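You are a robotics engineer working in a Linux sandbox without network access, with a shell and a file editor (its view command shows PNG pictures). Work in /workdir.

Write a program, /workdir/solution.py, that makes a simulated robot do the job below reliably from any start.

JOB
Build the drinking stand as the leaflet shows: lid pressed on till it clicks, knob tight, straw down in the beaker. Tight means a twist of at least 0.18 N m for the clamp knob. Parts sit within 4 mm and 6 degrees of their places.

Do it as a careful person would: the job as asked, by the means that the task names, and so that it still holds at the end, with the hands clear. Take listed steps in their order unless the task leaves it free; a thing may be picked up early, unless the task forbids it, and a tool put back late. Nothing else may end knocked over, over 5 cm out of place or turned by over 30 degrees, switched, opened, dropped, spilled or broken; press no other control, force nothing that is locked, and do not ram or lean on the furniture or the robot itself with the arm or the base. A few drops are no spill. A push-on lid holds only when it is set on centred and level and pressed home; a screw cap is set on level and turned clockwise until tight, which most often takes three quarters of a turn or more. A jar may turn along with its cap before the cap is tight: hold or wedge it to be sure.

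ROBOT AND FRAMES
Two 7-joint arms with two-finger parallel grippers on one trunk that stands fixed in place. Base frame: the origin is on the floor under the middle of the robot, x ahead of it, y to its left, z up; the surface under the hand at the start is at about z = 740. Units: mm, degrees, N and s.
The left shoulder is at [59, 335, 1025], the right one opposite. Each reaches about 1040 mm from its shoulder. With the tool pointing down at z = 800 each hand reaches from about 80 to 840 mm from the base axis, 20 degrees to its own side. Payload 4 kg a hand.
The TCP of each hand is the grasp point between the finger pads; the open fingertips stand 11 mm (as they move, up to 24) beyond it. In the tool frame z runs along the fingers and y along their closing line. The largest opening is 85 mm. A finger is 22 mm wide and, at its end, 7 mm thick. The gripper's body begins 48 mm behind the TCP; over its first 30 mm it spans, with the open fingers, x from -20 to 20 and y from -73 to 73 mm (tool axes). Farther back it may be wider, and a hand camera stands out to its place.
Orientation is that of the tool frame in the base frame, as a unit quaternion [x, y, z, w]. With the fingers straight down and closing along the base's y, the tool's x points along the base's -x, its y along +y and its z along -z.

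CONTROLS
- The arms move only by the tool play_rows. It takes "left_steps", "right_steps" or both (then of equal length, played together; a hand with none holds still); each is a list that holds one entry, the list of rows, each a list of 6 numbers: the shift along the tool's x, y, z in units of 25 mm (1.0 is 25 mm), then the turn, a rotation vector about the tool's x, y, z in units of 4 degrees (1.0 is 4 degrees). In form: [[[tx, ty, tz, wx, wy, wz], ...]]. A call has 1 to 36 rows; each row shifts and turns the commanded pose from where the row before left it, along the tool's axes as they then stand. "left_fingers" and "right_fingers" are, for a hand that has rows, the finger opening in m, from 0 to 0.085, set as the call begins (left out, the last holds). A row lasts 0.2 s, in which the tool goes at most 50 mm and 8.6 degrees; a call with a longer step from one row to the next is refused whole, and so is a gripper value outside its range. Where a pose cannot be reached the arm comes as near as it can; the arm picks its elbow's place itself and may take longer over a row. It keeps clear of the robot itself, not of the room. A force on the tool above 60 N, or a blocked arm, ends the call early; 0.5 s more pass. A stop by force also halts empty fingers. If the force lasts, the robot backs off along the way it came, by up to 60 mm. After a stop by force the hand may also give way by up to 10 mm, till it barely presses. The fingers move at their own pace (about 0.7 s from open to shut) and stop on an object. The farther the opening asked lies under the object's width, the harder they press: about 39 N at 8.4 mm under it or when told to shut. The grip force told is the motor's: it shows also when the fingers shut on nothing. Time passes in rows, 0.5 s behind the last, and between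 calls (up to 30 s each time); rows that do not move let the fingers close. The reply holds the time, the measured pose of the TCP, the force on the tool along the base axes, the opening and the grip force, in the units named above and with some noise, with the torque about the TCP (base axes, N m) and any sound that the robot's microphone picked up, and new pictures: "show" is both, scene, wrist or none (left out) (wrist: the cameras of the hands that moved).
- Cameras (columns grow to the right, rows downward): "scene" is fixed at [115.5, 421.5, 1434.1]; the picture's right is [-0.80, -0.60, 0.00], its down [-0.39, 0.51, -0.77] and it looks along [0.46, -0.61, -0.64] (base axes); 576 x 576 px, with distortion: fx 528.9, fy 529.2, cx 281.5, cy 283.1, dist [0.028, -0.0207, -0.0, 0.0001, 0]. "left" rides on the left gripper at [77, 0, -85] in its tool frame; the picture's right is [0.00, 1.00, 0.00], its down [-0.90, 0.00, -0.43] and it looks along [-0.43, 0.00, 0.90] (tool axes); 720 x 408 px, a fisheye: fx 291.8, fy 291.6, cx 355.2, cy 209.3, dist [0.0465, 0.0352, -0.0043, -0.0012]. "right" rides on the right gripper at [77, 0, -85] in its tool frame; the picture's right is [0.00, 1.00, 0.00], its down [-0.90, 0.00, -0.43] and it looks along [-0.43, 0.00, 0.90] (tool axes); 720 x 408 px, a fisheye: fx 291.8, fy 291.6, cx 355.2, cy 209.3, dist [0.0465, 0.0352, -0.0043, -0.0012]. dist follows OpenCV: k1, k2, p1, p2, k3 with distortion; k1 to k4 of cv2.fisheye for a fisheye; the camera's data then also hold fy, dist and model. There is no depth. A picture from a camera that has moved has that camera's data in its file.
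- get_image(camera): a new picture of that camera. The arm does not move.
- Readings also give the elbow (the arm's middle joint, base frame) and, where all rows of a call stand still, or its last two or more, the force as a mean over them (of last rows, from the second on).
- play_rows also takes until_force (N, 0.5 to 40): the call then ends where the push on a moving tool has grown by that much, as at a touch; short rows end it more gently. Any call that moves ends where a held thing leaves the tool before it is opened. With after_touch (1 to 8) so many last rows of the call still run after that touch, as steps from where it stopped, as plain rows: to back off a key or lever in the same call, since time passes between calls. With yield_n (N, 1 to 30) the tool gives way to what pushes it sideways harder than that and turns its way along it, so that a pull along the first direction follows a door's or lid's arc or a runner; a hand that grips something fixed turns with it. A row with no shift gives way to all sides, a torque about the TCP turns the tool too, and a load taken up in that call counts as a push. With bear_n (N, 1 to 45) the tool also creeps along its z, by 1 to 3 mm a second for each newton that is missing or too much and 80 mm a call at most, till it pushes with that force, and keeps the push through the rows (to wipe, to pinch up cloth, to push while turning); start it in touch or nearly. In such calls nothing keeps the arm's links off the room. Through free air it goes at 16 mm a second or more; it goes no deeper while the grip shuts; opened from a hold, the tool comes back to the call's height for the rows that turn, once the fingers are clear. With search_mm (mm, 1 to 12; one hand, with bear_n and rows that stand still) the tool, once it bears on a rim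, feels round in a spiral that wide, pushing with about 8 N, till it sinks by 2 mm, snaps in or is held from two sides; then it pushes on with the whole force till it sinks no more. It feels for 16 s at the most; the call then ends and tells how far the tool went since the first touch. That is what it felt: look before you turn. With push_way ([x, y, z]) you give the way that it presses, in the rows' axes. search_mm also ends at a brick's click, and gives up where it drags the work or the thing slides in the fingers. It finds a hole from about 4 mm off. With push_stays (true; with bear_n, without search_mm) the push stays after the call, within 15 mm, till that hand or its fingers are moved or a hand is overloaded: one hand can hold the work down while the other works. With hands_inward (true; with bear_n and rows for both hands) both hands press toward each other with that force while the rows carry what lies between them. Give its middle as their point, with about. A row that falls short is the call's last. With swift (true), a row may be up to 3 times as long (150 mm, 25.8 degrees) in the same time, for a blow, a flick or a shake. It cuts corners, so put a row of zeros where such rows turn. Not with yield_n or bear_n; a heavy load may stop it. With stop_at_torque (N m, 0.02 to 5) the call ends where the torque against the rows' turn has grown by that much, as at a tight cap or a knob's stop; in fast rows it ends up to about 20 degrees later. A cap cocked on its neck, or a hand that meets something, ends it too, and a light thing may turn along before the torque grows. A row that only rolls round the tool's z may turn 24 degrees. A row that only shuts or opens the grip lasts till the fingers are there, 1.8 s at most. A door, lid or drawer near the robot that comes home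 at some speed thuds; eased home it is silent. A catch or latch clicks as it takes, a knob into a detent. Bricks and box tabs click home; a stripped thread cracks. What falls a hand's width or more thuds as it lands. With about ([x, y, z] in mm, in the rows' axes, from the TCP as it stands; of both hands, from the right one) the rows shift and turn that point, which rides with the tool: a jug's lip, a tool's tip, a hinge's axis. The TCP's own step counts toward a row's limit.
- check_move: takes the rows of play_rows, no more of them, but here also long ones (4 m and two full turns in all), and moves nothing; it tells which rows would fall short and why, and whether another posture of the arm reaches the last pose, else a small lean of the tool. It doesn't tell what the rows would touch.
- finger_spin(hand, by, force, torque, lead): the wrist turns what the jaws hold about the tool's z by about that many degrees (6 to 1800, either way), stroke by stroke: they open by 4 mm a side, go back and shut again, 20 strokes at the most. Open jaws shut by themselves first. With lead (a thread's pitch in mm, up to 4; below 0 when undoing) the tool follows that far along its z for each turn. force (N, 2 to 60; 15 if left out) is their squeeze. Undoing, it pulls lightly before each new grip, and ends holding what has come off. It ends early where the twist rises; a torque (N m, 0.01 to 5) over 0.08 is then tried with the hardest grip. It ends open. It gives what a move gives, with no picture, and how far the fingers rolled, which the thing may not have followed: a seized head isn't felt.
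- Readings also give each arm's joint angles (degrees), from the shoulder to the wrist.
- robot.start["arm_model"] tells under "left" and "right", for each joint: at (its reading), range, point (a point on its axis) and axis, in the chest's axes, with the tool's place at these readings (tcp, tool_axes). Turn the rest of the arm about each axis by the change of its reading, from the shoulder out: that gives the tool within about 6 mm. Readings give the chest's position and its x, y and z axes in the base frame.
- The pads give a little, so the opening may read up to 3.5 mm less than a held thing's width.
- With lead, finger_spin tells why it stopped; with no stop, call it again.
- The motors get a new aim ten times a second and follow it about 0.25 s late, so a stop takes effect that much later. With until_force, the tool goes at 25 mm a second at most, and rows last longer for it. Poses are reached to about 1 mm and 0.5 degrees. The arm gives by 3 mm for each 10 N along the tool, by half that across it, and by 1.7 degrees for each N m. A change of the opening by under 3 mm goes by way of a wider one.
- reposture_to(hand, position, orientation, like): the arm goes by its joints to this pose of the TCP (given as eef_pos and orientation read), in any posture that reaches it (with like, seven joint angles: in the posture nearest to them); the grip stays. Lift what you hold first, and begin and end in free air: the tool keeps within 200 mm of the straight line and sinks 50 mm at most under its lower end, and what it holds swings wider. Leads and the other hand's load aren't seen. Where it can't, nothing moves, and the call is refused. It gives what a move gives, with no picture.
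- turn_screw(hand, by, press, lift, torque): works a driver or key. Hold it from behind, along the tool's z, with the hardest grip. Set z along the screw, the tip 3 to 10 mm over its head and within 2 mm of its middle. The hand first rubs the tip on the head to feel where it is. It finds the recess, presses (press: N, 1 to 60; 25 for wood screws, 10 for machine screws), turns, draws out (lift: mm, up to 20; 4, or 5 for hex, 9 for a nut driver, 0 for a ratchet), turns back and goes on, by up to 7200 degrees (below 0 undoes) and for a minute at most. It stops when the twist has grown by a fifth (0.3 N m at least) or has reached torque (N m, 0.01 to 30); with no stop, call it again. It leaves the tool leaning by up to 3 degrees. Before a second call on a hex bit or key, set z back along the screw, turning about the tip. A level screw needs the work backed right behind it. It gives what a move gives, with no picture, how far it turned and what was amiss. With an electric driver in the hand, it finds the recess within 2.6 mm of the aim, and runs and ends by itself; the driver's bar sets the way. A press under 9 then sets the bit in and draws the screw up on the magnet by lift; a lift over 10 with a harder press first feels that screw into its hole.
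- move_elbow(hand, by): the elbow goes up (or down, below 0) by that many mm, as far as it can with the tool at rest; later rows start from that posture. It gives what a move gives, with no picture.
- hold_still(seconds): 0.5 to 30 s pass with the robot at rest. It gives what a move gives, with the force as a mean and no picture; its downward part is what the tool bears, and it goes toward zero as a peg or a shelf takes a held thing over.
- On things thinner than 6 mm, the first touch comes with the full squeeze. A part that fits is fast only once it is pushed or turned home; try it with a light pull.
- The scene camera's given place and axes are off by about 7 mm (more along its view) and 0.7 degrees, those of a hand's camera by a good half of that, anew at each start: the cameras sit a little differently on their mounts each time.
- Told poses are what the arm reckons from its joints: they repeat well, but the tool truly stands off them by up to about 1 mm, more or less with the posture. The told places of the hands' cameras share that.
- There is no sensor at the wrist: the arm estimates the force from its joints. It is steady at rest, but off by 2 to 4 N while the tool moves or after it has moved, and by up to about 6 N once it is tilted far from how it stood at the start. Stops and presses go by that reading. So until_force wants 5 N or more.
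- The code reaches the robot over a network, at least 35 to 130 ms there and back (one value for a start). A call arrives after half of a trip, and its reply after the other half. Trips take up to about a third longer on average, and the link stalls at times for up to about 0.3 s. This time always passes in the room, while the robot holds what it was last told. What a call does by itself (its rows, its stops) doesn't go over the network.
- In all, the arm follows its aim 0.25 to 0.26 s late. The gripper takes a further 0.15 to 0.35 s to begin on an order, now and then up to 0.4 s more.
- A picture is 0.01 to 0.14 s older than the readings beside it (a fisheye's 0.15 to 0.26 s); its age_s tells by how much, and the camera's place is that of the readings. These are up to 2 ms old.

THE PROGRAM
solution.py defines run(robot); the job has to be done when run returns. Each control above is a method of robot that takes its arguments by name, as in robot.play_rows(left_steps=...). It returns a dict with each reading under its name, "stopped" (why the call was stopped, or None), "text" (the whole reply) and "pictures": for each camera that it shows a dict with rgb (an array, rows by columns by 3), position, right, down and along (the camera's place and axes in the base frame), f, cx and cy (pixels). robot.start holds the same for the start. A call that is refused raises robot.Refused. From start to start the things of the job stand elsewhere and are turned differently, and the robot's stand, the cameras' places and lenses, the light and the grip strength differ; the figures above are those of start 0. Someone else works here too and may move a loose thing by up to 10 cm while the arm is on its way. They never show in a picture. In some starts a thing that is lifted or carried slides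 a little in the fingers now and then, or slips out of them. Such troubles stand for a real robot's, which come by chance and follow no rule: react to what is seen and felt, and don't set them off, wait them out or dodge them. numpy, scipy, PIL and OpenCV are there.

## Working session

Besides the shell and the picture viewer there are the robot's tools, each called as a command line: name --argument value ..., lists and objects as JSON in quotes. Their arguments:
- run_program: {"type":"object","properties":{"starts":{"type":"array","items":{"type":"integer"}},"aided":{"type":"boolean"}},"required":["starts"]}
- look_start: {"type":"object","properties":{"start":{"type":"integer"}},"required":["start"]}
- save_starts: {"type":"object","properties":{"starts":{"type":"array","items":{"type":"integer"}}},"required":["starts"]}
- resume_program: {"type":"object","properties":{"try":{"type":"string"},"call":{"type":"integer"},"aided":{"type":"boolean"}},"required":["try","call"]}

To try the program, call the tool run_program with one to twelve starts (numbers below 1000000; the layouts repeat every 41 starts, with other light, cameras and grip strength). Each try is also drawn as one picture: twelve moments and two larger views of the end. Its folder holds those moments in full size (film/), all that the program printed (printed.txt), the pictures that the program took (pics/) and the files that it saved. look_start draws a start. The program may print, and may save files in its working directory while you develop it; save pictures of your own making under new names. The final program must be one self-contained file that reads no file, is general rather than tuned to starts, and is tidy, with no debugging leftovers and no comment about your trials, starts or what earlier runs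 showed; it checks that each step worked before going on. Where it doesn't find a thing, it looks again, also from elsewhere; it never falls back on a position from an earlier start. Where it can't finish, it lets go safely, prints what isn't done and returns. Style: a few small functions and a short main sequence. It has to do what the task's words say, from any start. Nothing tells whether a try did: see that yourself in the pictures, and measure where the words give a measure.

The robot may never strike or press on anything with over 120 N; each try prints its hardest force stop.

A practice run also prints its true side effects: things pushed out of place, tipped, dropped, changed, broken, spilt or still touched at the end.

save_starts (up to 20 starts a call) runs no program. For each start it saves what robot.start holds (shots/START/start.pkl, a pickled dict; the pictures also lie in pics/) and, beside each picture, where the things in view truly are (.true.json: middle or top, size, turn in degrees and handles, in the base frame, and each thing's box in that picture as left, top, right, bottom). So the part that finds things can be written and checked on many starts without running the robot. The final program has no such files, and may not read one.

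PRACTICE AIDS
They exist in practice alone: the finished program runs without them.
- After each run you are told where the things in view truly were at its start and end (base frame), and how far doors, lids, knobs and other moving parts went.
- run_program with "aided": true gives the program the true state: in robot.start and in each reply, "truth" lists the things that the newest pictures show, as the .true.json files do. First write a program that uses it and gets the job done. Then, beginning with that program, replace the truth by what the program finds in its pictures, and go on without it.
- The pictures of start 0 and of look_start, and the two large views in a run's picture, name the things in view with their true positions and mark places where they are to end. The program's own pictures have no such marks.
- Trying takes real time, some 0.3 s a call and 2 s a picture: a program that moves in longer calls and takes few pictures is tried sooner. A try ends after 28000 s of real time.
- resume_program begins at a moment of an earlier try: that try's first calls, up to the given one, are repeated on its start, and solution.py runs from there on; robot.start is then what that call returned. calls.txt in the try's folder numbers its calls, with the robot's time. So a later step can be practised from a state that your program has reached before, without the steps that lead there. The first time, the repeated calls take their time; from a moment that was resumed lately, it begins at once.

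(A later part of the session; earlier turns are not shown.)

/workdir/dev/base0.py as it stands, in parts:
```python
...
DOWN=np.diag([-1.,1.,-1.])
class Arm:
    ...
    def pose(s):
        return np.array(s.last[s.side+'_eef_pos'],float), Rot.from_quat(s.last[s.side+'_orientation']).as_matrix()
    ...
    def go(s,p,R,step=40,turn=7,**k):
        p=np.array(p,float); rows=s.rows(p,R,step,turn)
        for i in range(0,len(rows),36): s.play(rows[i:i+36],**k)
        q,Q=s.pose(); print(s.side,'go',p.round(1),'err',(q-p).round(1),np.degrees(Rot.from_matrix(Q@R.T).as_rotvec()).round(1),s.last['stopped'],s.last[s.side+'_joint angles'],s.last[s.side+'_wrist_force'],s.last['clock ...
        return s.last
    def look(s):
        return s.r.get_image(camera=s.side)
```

View /workdir/pics/m2.png

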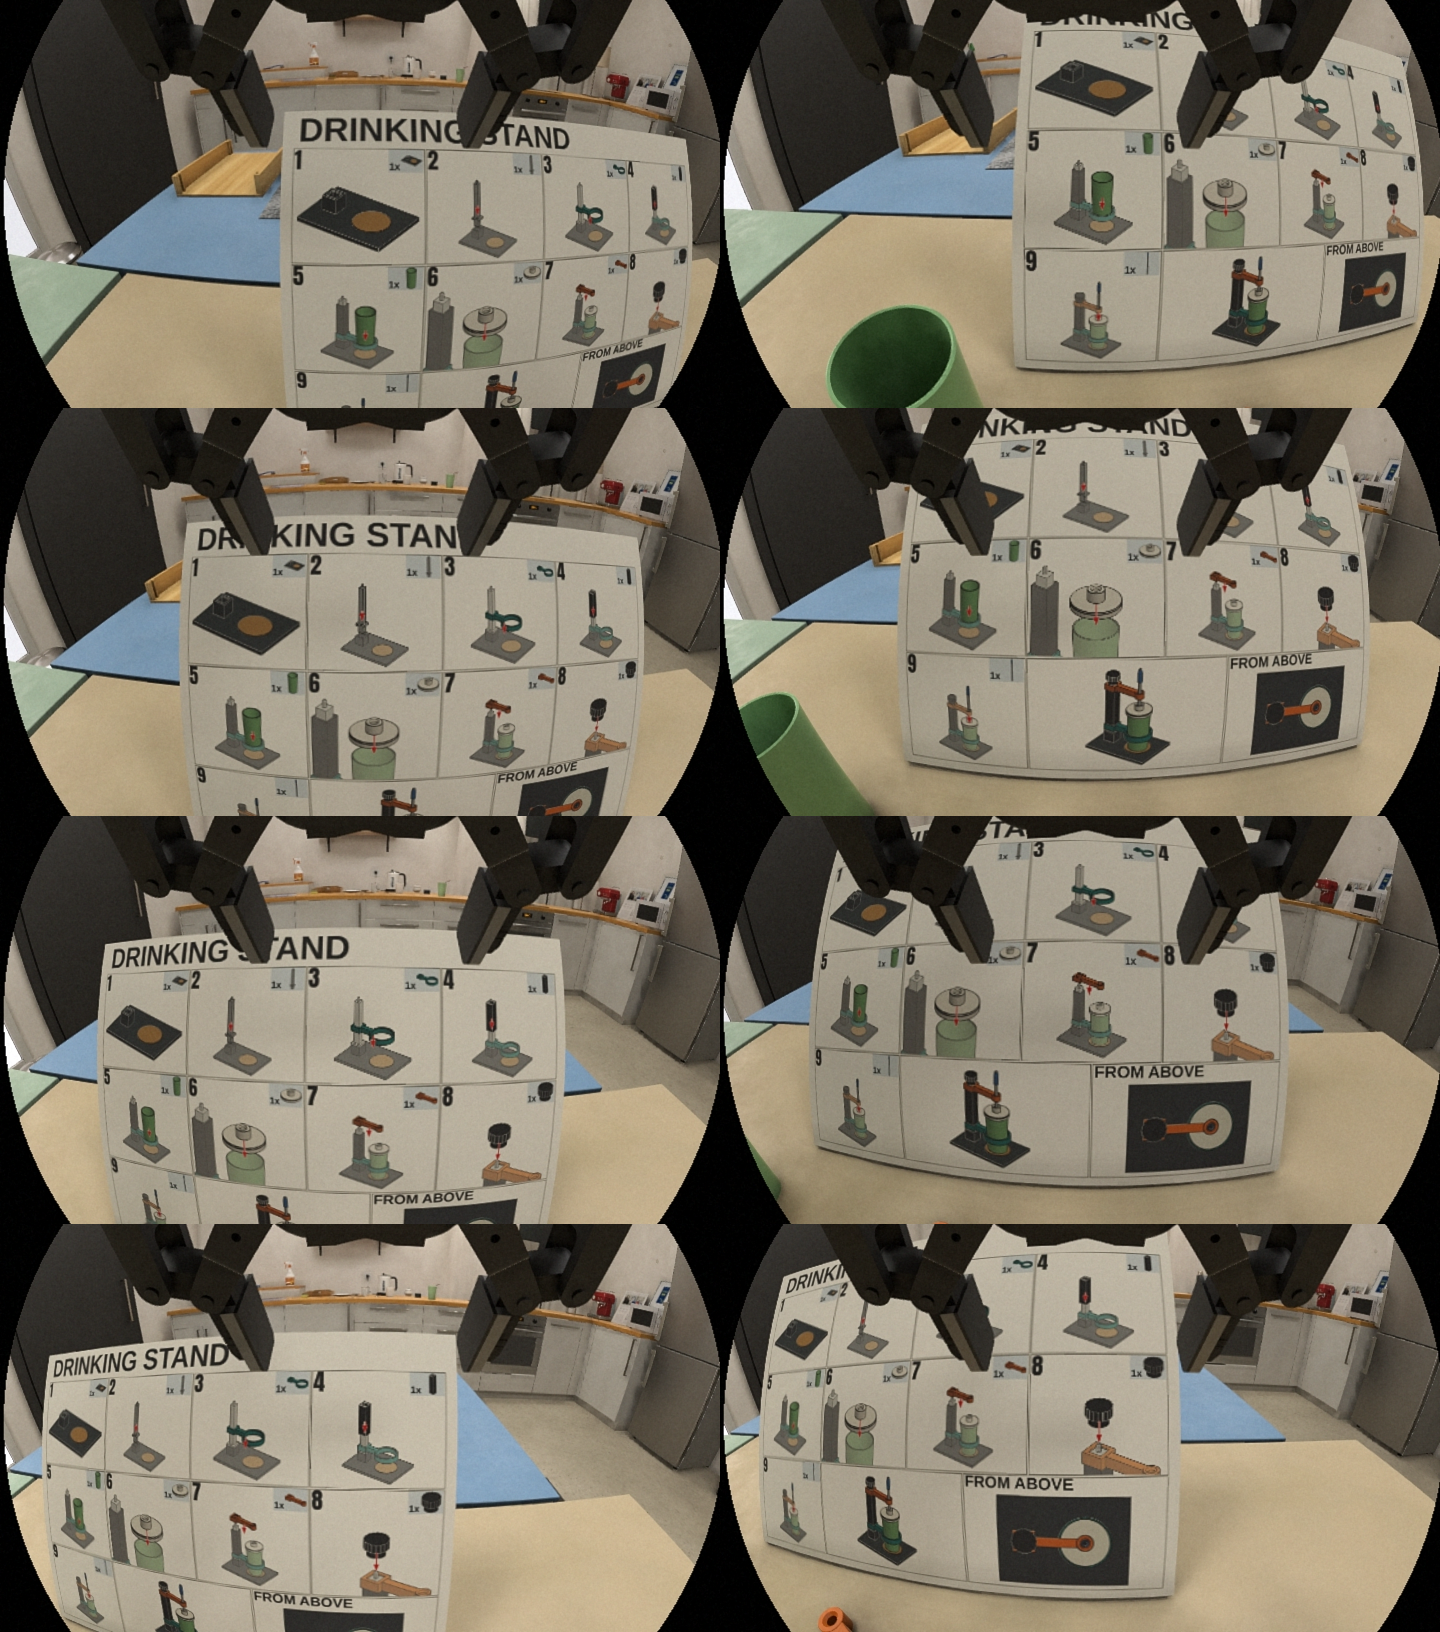

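```bash
cd /workdir; python3 -c "
import numpy as np,glob,cv2
from PIL import Image
def L(n): return np.array(Image.open(f'runs/003_start1/pics/{n}_right.png').convert('RGB'))[::-1,::-1]
a=L('006')[140:400,170:570]; b=L('015')[120:380,160:560]
Image.fromarray(np.vstack([cv2.resize(x,None,fx=4,fy=4,interpolation=cv2.INTER_CUBIC) for x in (a,b)])).save('pics/m2.png')
"
cat dev/base0.py > solution.py; cat >> solution.py <<'E'
CAM=np.array([77.,0,-85])
def run(robot):
    L=Arm(robot,'left'); R=Arm(robot,'right')
    T={t['name']:t for t in robot.start['truth']}
    def views(A,name,ztop,c=None):
        c=np.array(T[name]['centre'] if c is None else c,float)
        print(name,T[name])
        p,Q=A.pose(); A.go([p[0],p[1],1050],Q)
        A.go([c[0],c[1],1050],DOWN)
        for dx,dy,dz in ((60,0,45),(15,0,35),(15,40,35),(15,-40,35),(40,0,110)):
            A.go([c[0]+dx,c[1]+dy,ztop+dz],DOWN); r=A.look()
        p,Q=A.pose(); A.go([p[0],p[1],1050],Q)
    R.go([400,-500,1100],DOWN)
    views(L,'beaker ring',800)
    views(L,'beaker lid',770)
    views(L,'spacer tube',842)
    views(L,'slim beaker',852)
    L.go([400,450,1100],DOWN)
    views(R,'clamp knob',765)
    views(R,'stand base',800,[510,0,778])
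    views(R,'square post',960)
E
```

```text
(no output)
```

View /workdir/pics/m2.png

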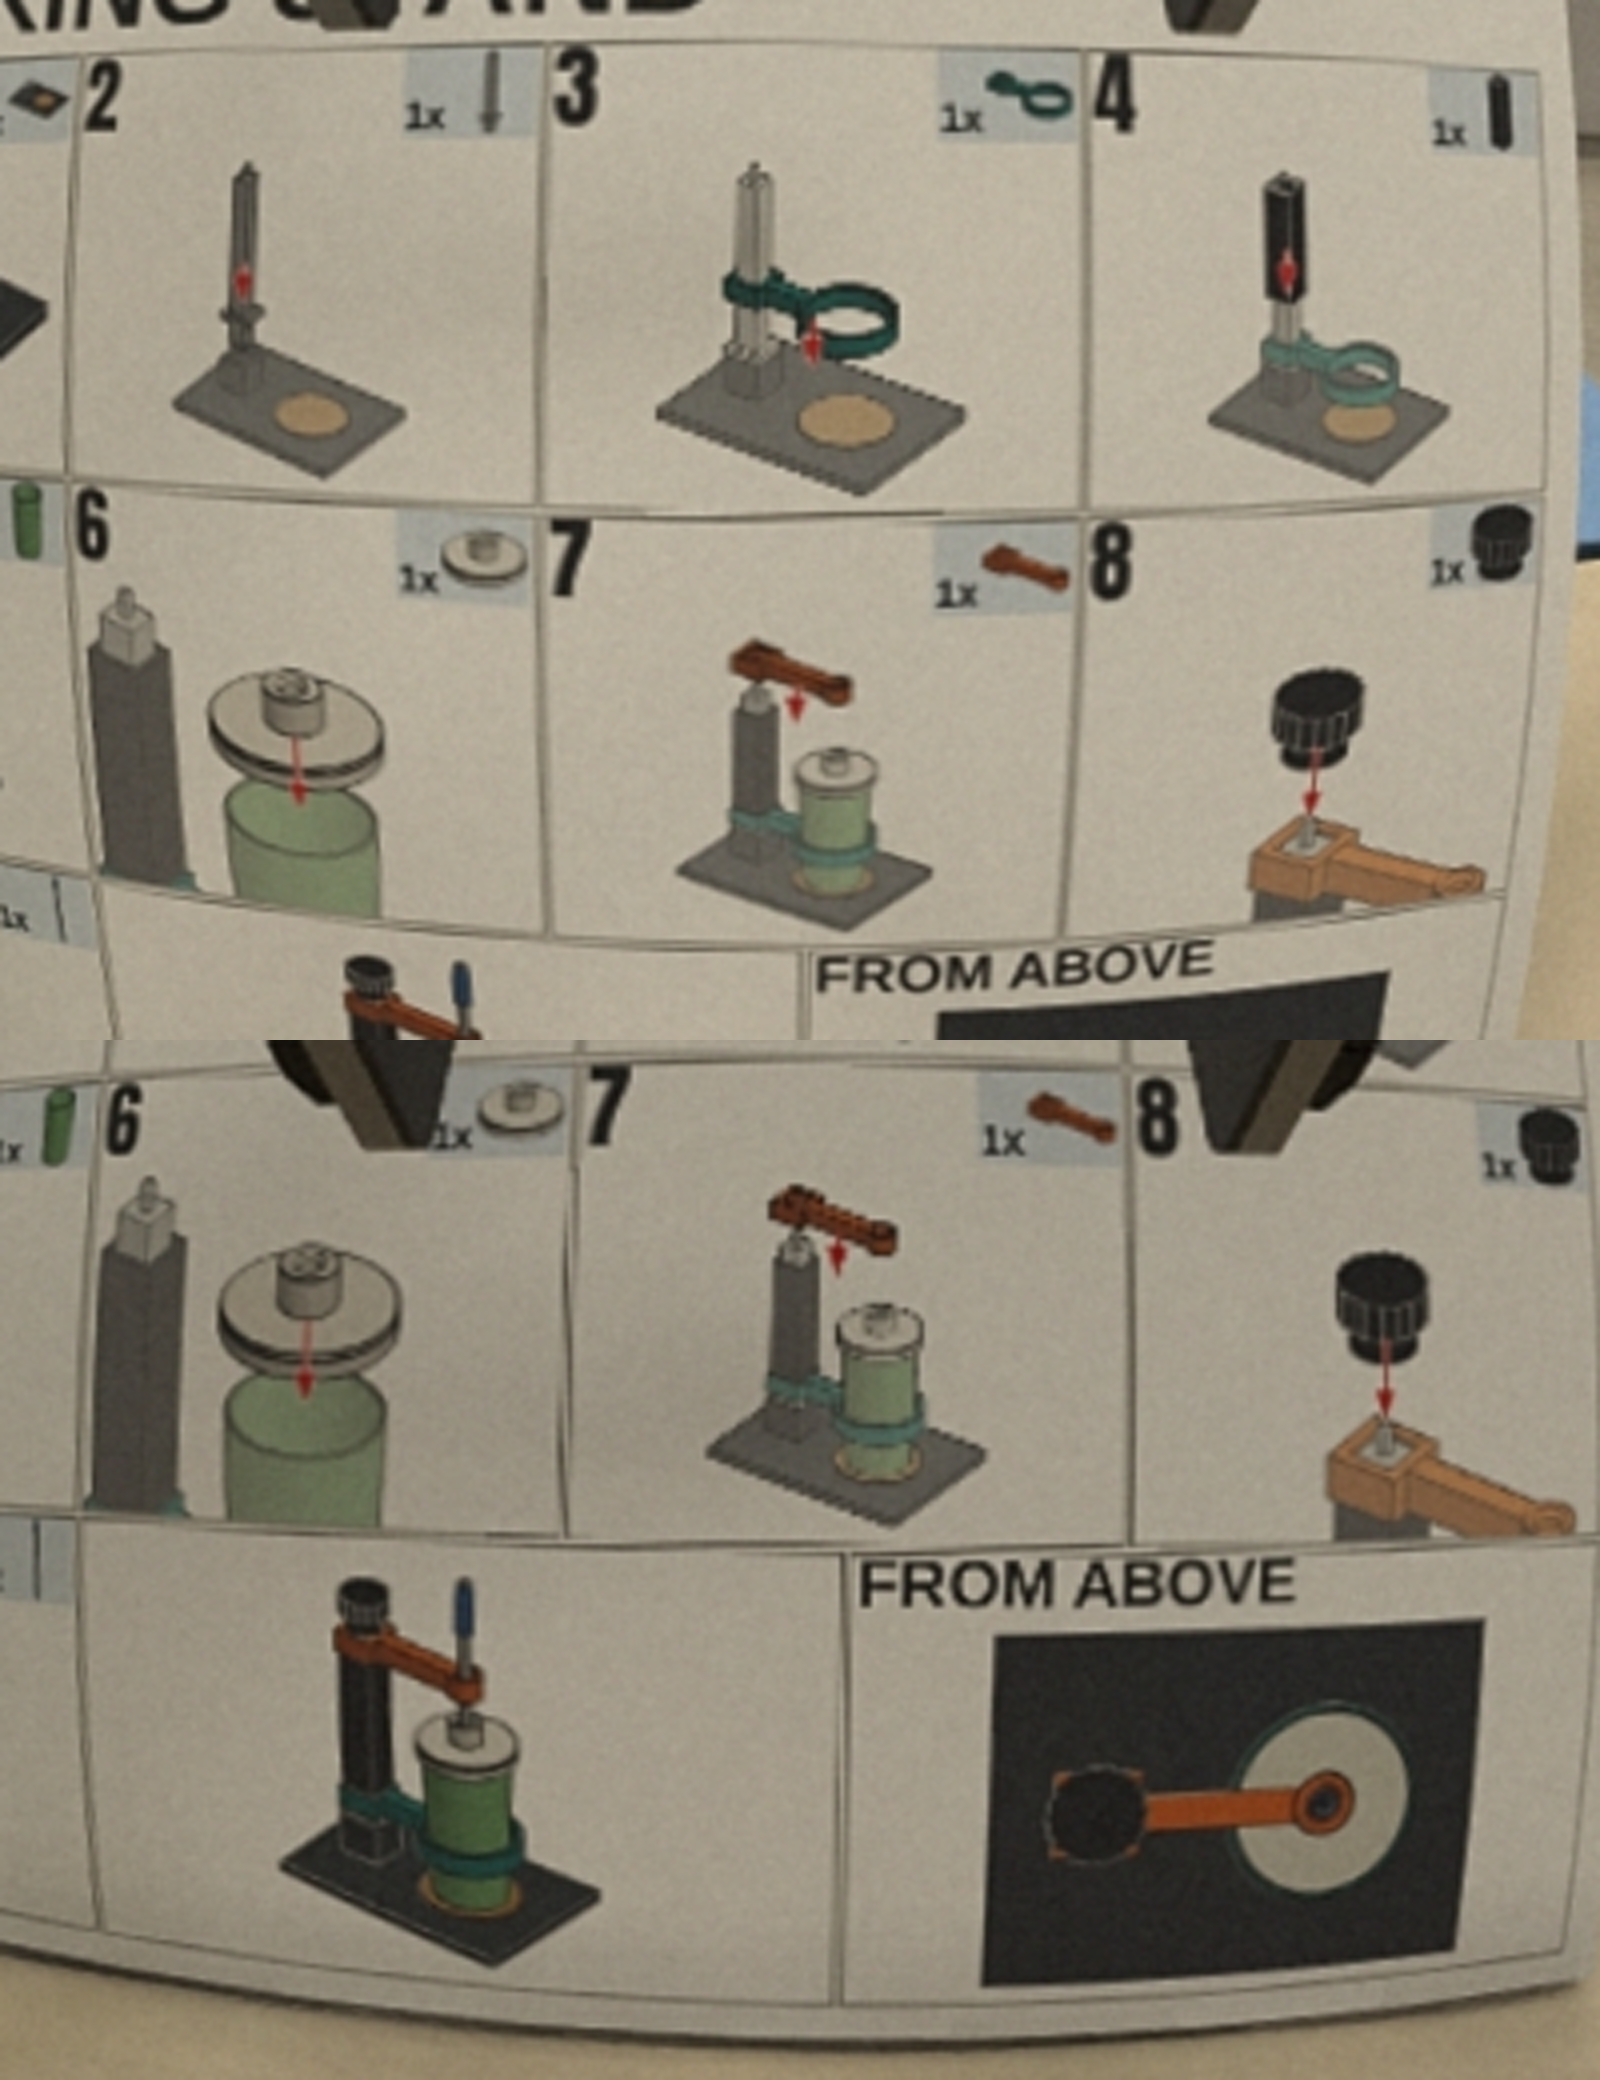

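```bash
cd /workdir; sed -i "s/'stand base',800,/'stand base',830,/" solution.py; cat >> solution.py <<'E'
    views(R,'straw guide',830)
    R.go([450,-208,1050],DOWN)
    for p in ([470,-208,930],[450,-208,900],[450,-230,860],[450,-230,800]):
        R.go(p,DOWN); R.look()
    R.go([450,-208,1050],DOWN)
    R.go([450,-208,1050],DOWN,fingers=0); R.go([450,-208,1050],DOWN); R.look()
E
```

```text
(no output)
```

run_program --starts '[1]' --aided true

```text
start 1: the program ran to its end; ended at 113 s after 119 calls; force stops 0; side effects: none; picture: runs/004_start1/film.png
truly, at the start (base frame, mm): square post middle [509.0, -208.0, 831.0], turned -75.0 degrees; beaker ring middle [404.0, 115.0, 748.0], turned -4.0 degrees; spacer tube middle [535.0, 92.0, 790.0], turned -117.0 degrees; slim beaker middle [659.0, 229.0, 796.0], turned 79.0 degrees; straw guide middle [649.0, 4.0, 748.0], turned 63.0 degrees; steel straw middle [526.0, -274.0, 857.0], turned -75.0 degrees; beaker lid middle [397.0, 222.0, 752.0], turned 66.0 degrees; clamp knob middle [341.0, -200.0, 752.0], turned 67.0 degrees; parts block middle [517.0, -237.0, 755.0], turned -75.0 degrees; stand base middle [510.0, -40.0, 759.0], turned -90.0 degrees; leaflet middle [819.0, -7.0, 873.0], turned -91.0 degrees
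truly, at the end (base frame, mm): square post middle [510.0, -208.0, 831.0], turned -75.0 degrees; beaker ring middle [404.0, 115.0, 748.0], turned -4.0 degrees; spacer tube middle [535.0, 92.0, 790.0], turned -117.0 degrees; slim beaker middle [659.0, 229.0, 796.0], turned 79.0 degrees; straw guide middle [649.0, 4.0, 748.0], turned 63.0 degrees; steel straw middle [525.0, -274.0, 857.0], turned -75.0 degrees; beaker lid middle [397.0, 222.0, 752.0], turned 66.0 degrees; clamp knob middle [341.0, -200.0, 752.0], turned 67.0 degrees; parts block middle [517.0, -237.0, 755.0], turned -75.0 degrees; stand base middle [510.0, -40.0, 759.0], turned -90.0 degrees
.6 1050. ] err [ 0.1 -0.4 -0.9] [-0.1  0.1 -0. ] None [-16.6, 39.8, -63.7, 68.9, 35.4, 90.7, 139.4] [1.4, 0.0, 1.5] 85.0
straw guide {'name': 'straw guide', 'centre': [649.0, 4.0, 748.0], 'size': [103.0, 29.0, 16.0], 'yaw': 63.0, 'tilt': 0, 'foot_top_z': [740.0, 756.0]}
right go [ 549.6 -209.  1050. ] err [0.4 1.  0.7] [ 0.1 -0.1  0. ] None [-16.4, 39.8, -63.7, 68.6, 35.4, 90.8, 139.4] [0.3, -0.4, 0.2] 85.8
right go [ 649.    4. 1050.] err [-12.7 -25.9  -0.7] [0.1 0.1 0.1] None [26.7, 62.4, -48.8, 4.6, 46.9, 114.6, 149.6] [-0.2, -1.3, -1.7] 88.4
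right go [709.   4. 875.] err [-23.1  -9.4  52.1] [ 0.2 -0.3  0. ] None [26.3, 72.7, -46.6, 4.1, 45.7, 104.0, 150.6] [0.9, -1.5, 0.0] 89.8
right go [664.   4. 865.] err [-0.3  0.5  1.5] [0.2 0.  0. ] None [18.5, 69.9, -51.6, 31.3, 47.2, 89.3, 137.5] [0.7, -1.7, 0.3] 91.3
right go [664.  44. 865.] err [ 0.7 -1.2 -0.7] [-0.3 -0.1 -0.1] None [26.6, 74.3, -49.6, 16.5, 47.7, 94.9, 140.9] [0.2, -1.1, -0.8] 93.2
right go [664. -36. 865.] err [-1.2  2.4 -2. ] [0.  0.3 0.1] None [12.7, 67.8, -52.9, 39.7, 47.5, 86.5, 136.7] [0.0, -1.2, 1.2] 95.3
right go [689.   4. 940.] err [-4.4 -6.8 -8.3] [ 0.1 -0.6  0.1] None [27.2, 73.0, -49.1, 2.3, 48.8, 105.0, 151.2] [0.1, -1.1, -0.7] 97.7
right go [ 684.6   -2.8 1050. ] err [  -1.4   -0.5 -109.5] [ 0.1 -0.1  0. ] None [27.6, 72.6, -48.9, 1.2, 48.8, 105.9, 151.7] [1.0, -0.2, 0.6] 98.7
right go [ 450. -208. 1050.] err [0.3 0.2 0.2] [ 0.1 -0.1  0. ] None [-28.5, 30.2, -73.4, 87.8, 29.0, 83.6, 134.0] [-0.2, 0.3, -1.2] 102.5
right go [ 470. -208.  930.] err [-0.6  0.4 -0.1] [0. 0. 0.] None [-23.5, 39.0, -65.1, 98.8, 38.1, 67.6, 127.7] [-0.1, -1.2, -1.0] 104.0
right go [ 450. -208.  900.] err [-0.2 -0.4  0.1] [ 0.  -0.1  0. ] None [-23.3, 39.2, -63.7, 105.1, 40.1, 61.8, 124.2] [1.5, -0.9, -0.8] 105.1
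right go [ 450. -230.  860.] err [0.6 0.1 0. ] [ 0.   0.2 -0.1] None [-24.4, 42.2, -60.3, 108.9, 44.4, 56.4, 123.4] [1.2, 0.1, 0.4] 106.2
right go [ 450. -230.  800.] err [ 0.1  0.6 -0.1] [ 0.   0.1 -0.1] None [-20.2, 47.3, -53.4, 112.3, 51.8, 48.6, 117.6] [0.1, -1.2, 0.6] 107.6
right go [ 450. -208. 1050.] err [-1.4 -0.6  0.1] [ 0.2 -0.3  0. ] None [-29.1, 29.7, -73.4, 88.4, 28.7, 82.9, 134.3] [0.2, -1.8, -0.5] 109.8
right go [ 450. -208. 1050.] err [-0.2  0.8 -0.2] [-0.2  0.3  0. ] None [-27.8, 30.3, -72.8, 87.5, 28.9, 83.9, 134.1] [0.9, -0.8, 1.2] 111.9
right go [ 450. -208. 1050.] err [ 0.1 -0.6  0.1] [0.3 0.1 0.1] None [-28.7, 30.1, -73.2, 87.9, 28.7, 83.4, 134.5] [0.2, -0.4, -0.1] 112.8
```

```bash
cd /workdir; cat > dev/mont.py <<'E'
import sys,glob,numpy as np,cv2
from PIL import Image
def mont(fs,out,cols=2,scale=1,crop=None):
    ims=[]
    for f in fs:
        im=np.array(Image.open(f).convert('RGB'))
        if crop: im=im[crop[1]:crop[3],crop[0]:crop[2]]
        im=cv2.resize(im,None,fx=scale,fy=scale,interpolation=cv2.INTER_CUBIC if scale>1 else cv2.INTER_AREA)
        cv2.putText(im,f.split('/')[-1][:-4],(4,14),0,0.5,(255,0,255),1); ims.append(im)
    h=max(i.shape[0] for i in ims); w=max(i.shape[1] for i in ims)
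    ims=[np.pad(i,((0,h-i.shape[0]),(0,w-i.shape[1]),(0,0))) for i in ims]
    while len(ims)%cols: ims.append(ims[0]*0)
    Image.fromarray(np.vstack([np.hstack(ims[i:i+cols]) for i in range(0,len(ims),cols)])).save(out)
E
python3 -c "
import sys,glob; sys.path.insert(0,'dev')
from mont import *
fs=sorted(glob.glob('runs/004_start1/pics/*.png'))[3:];print(len(fs))
mont([fs[i] for i in (0,1,5,6,10,11,15,16)],'pics/m1.png',2,1.3)
mont([fs[i] for i in (20,21,25,26,30,31,36,40,41,42,43,44)],'pics/m2.png',2,1.2)
"
```

```text
45
```

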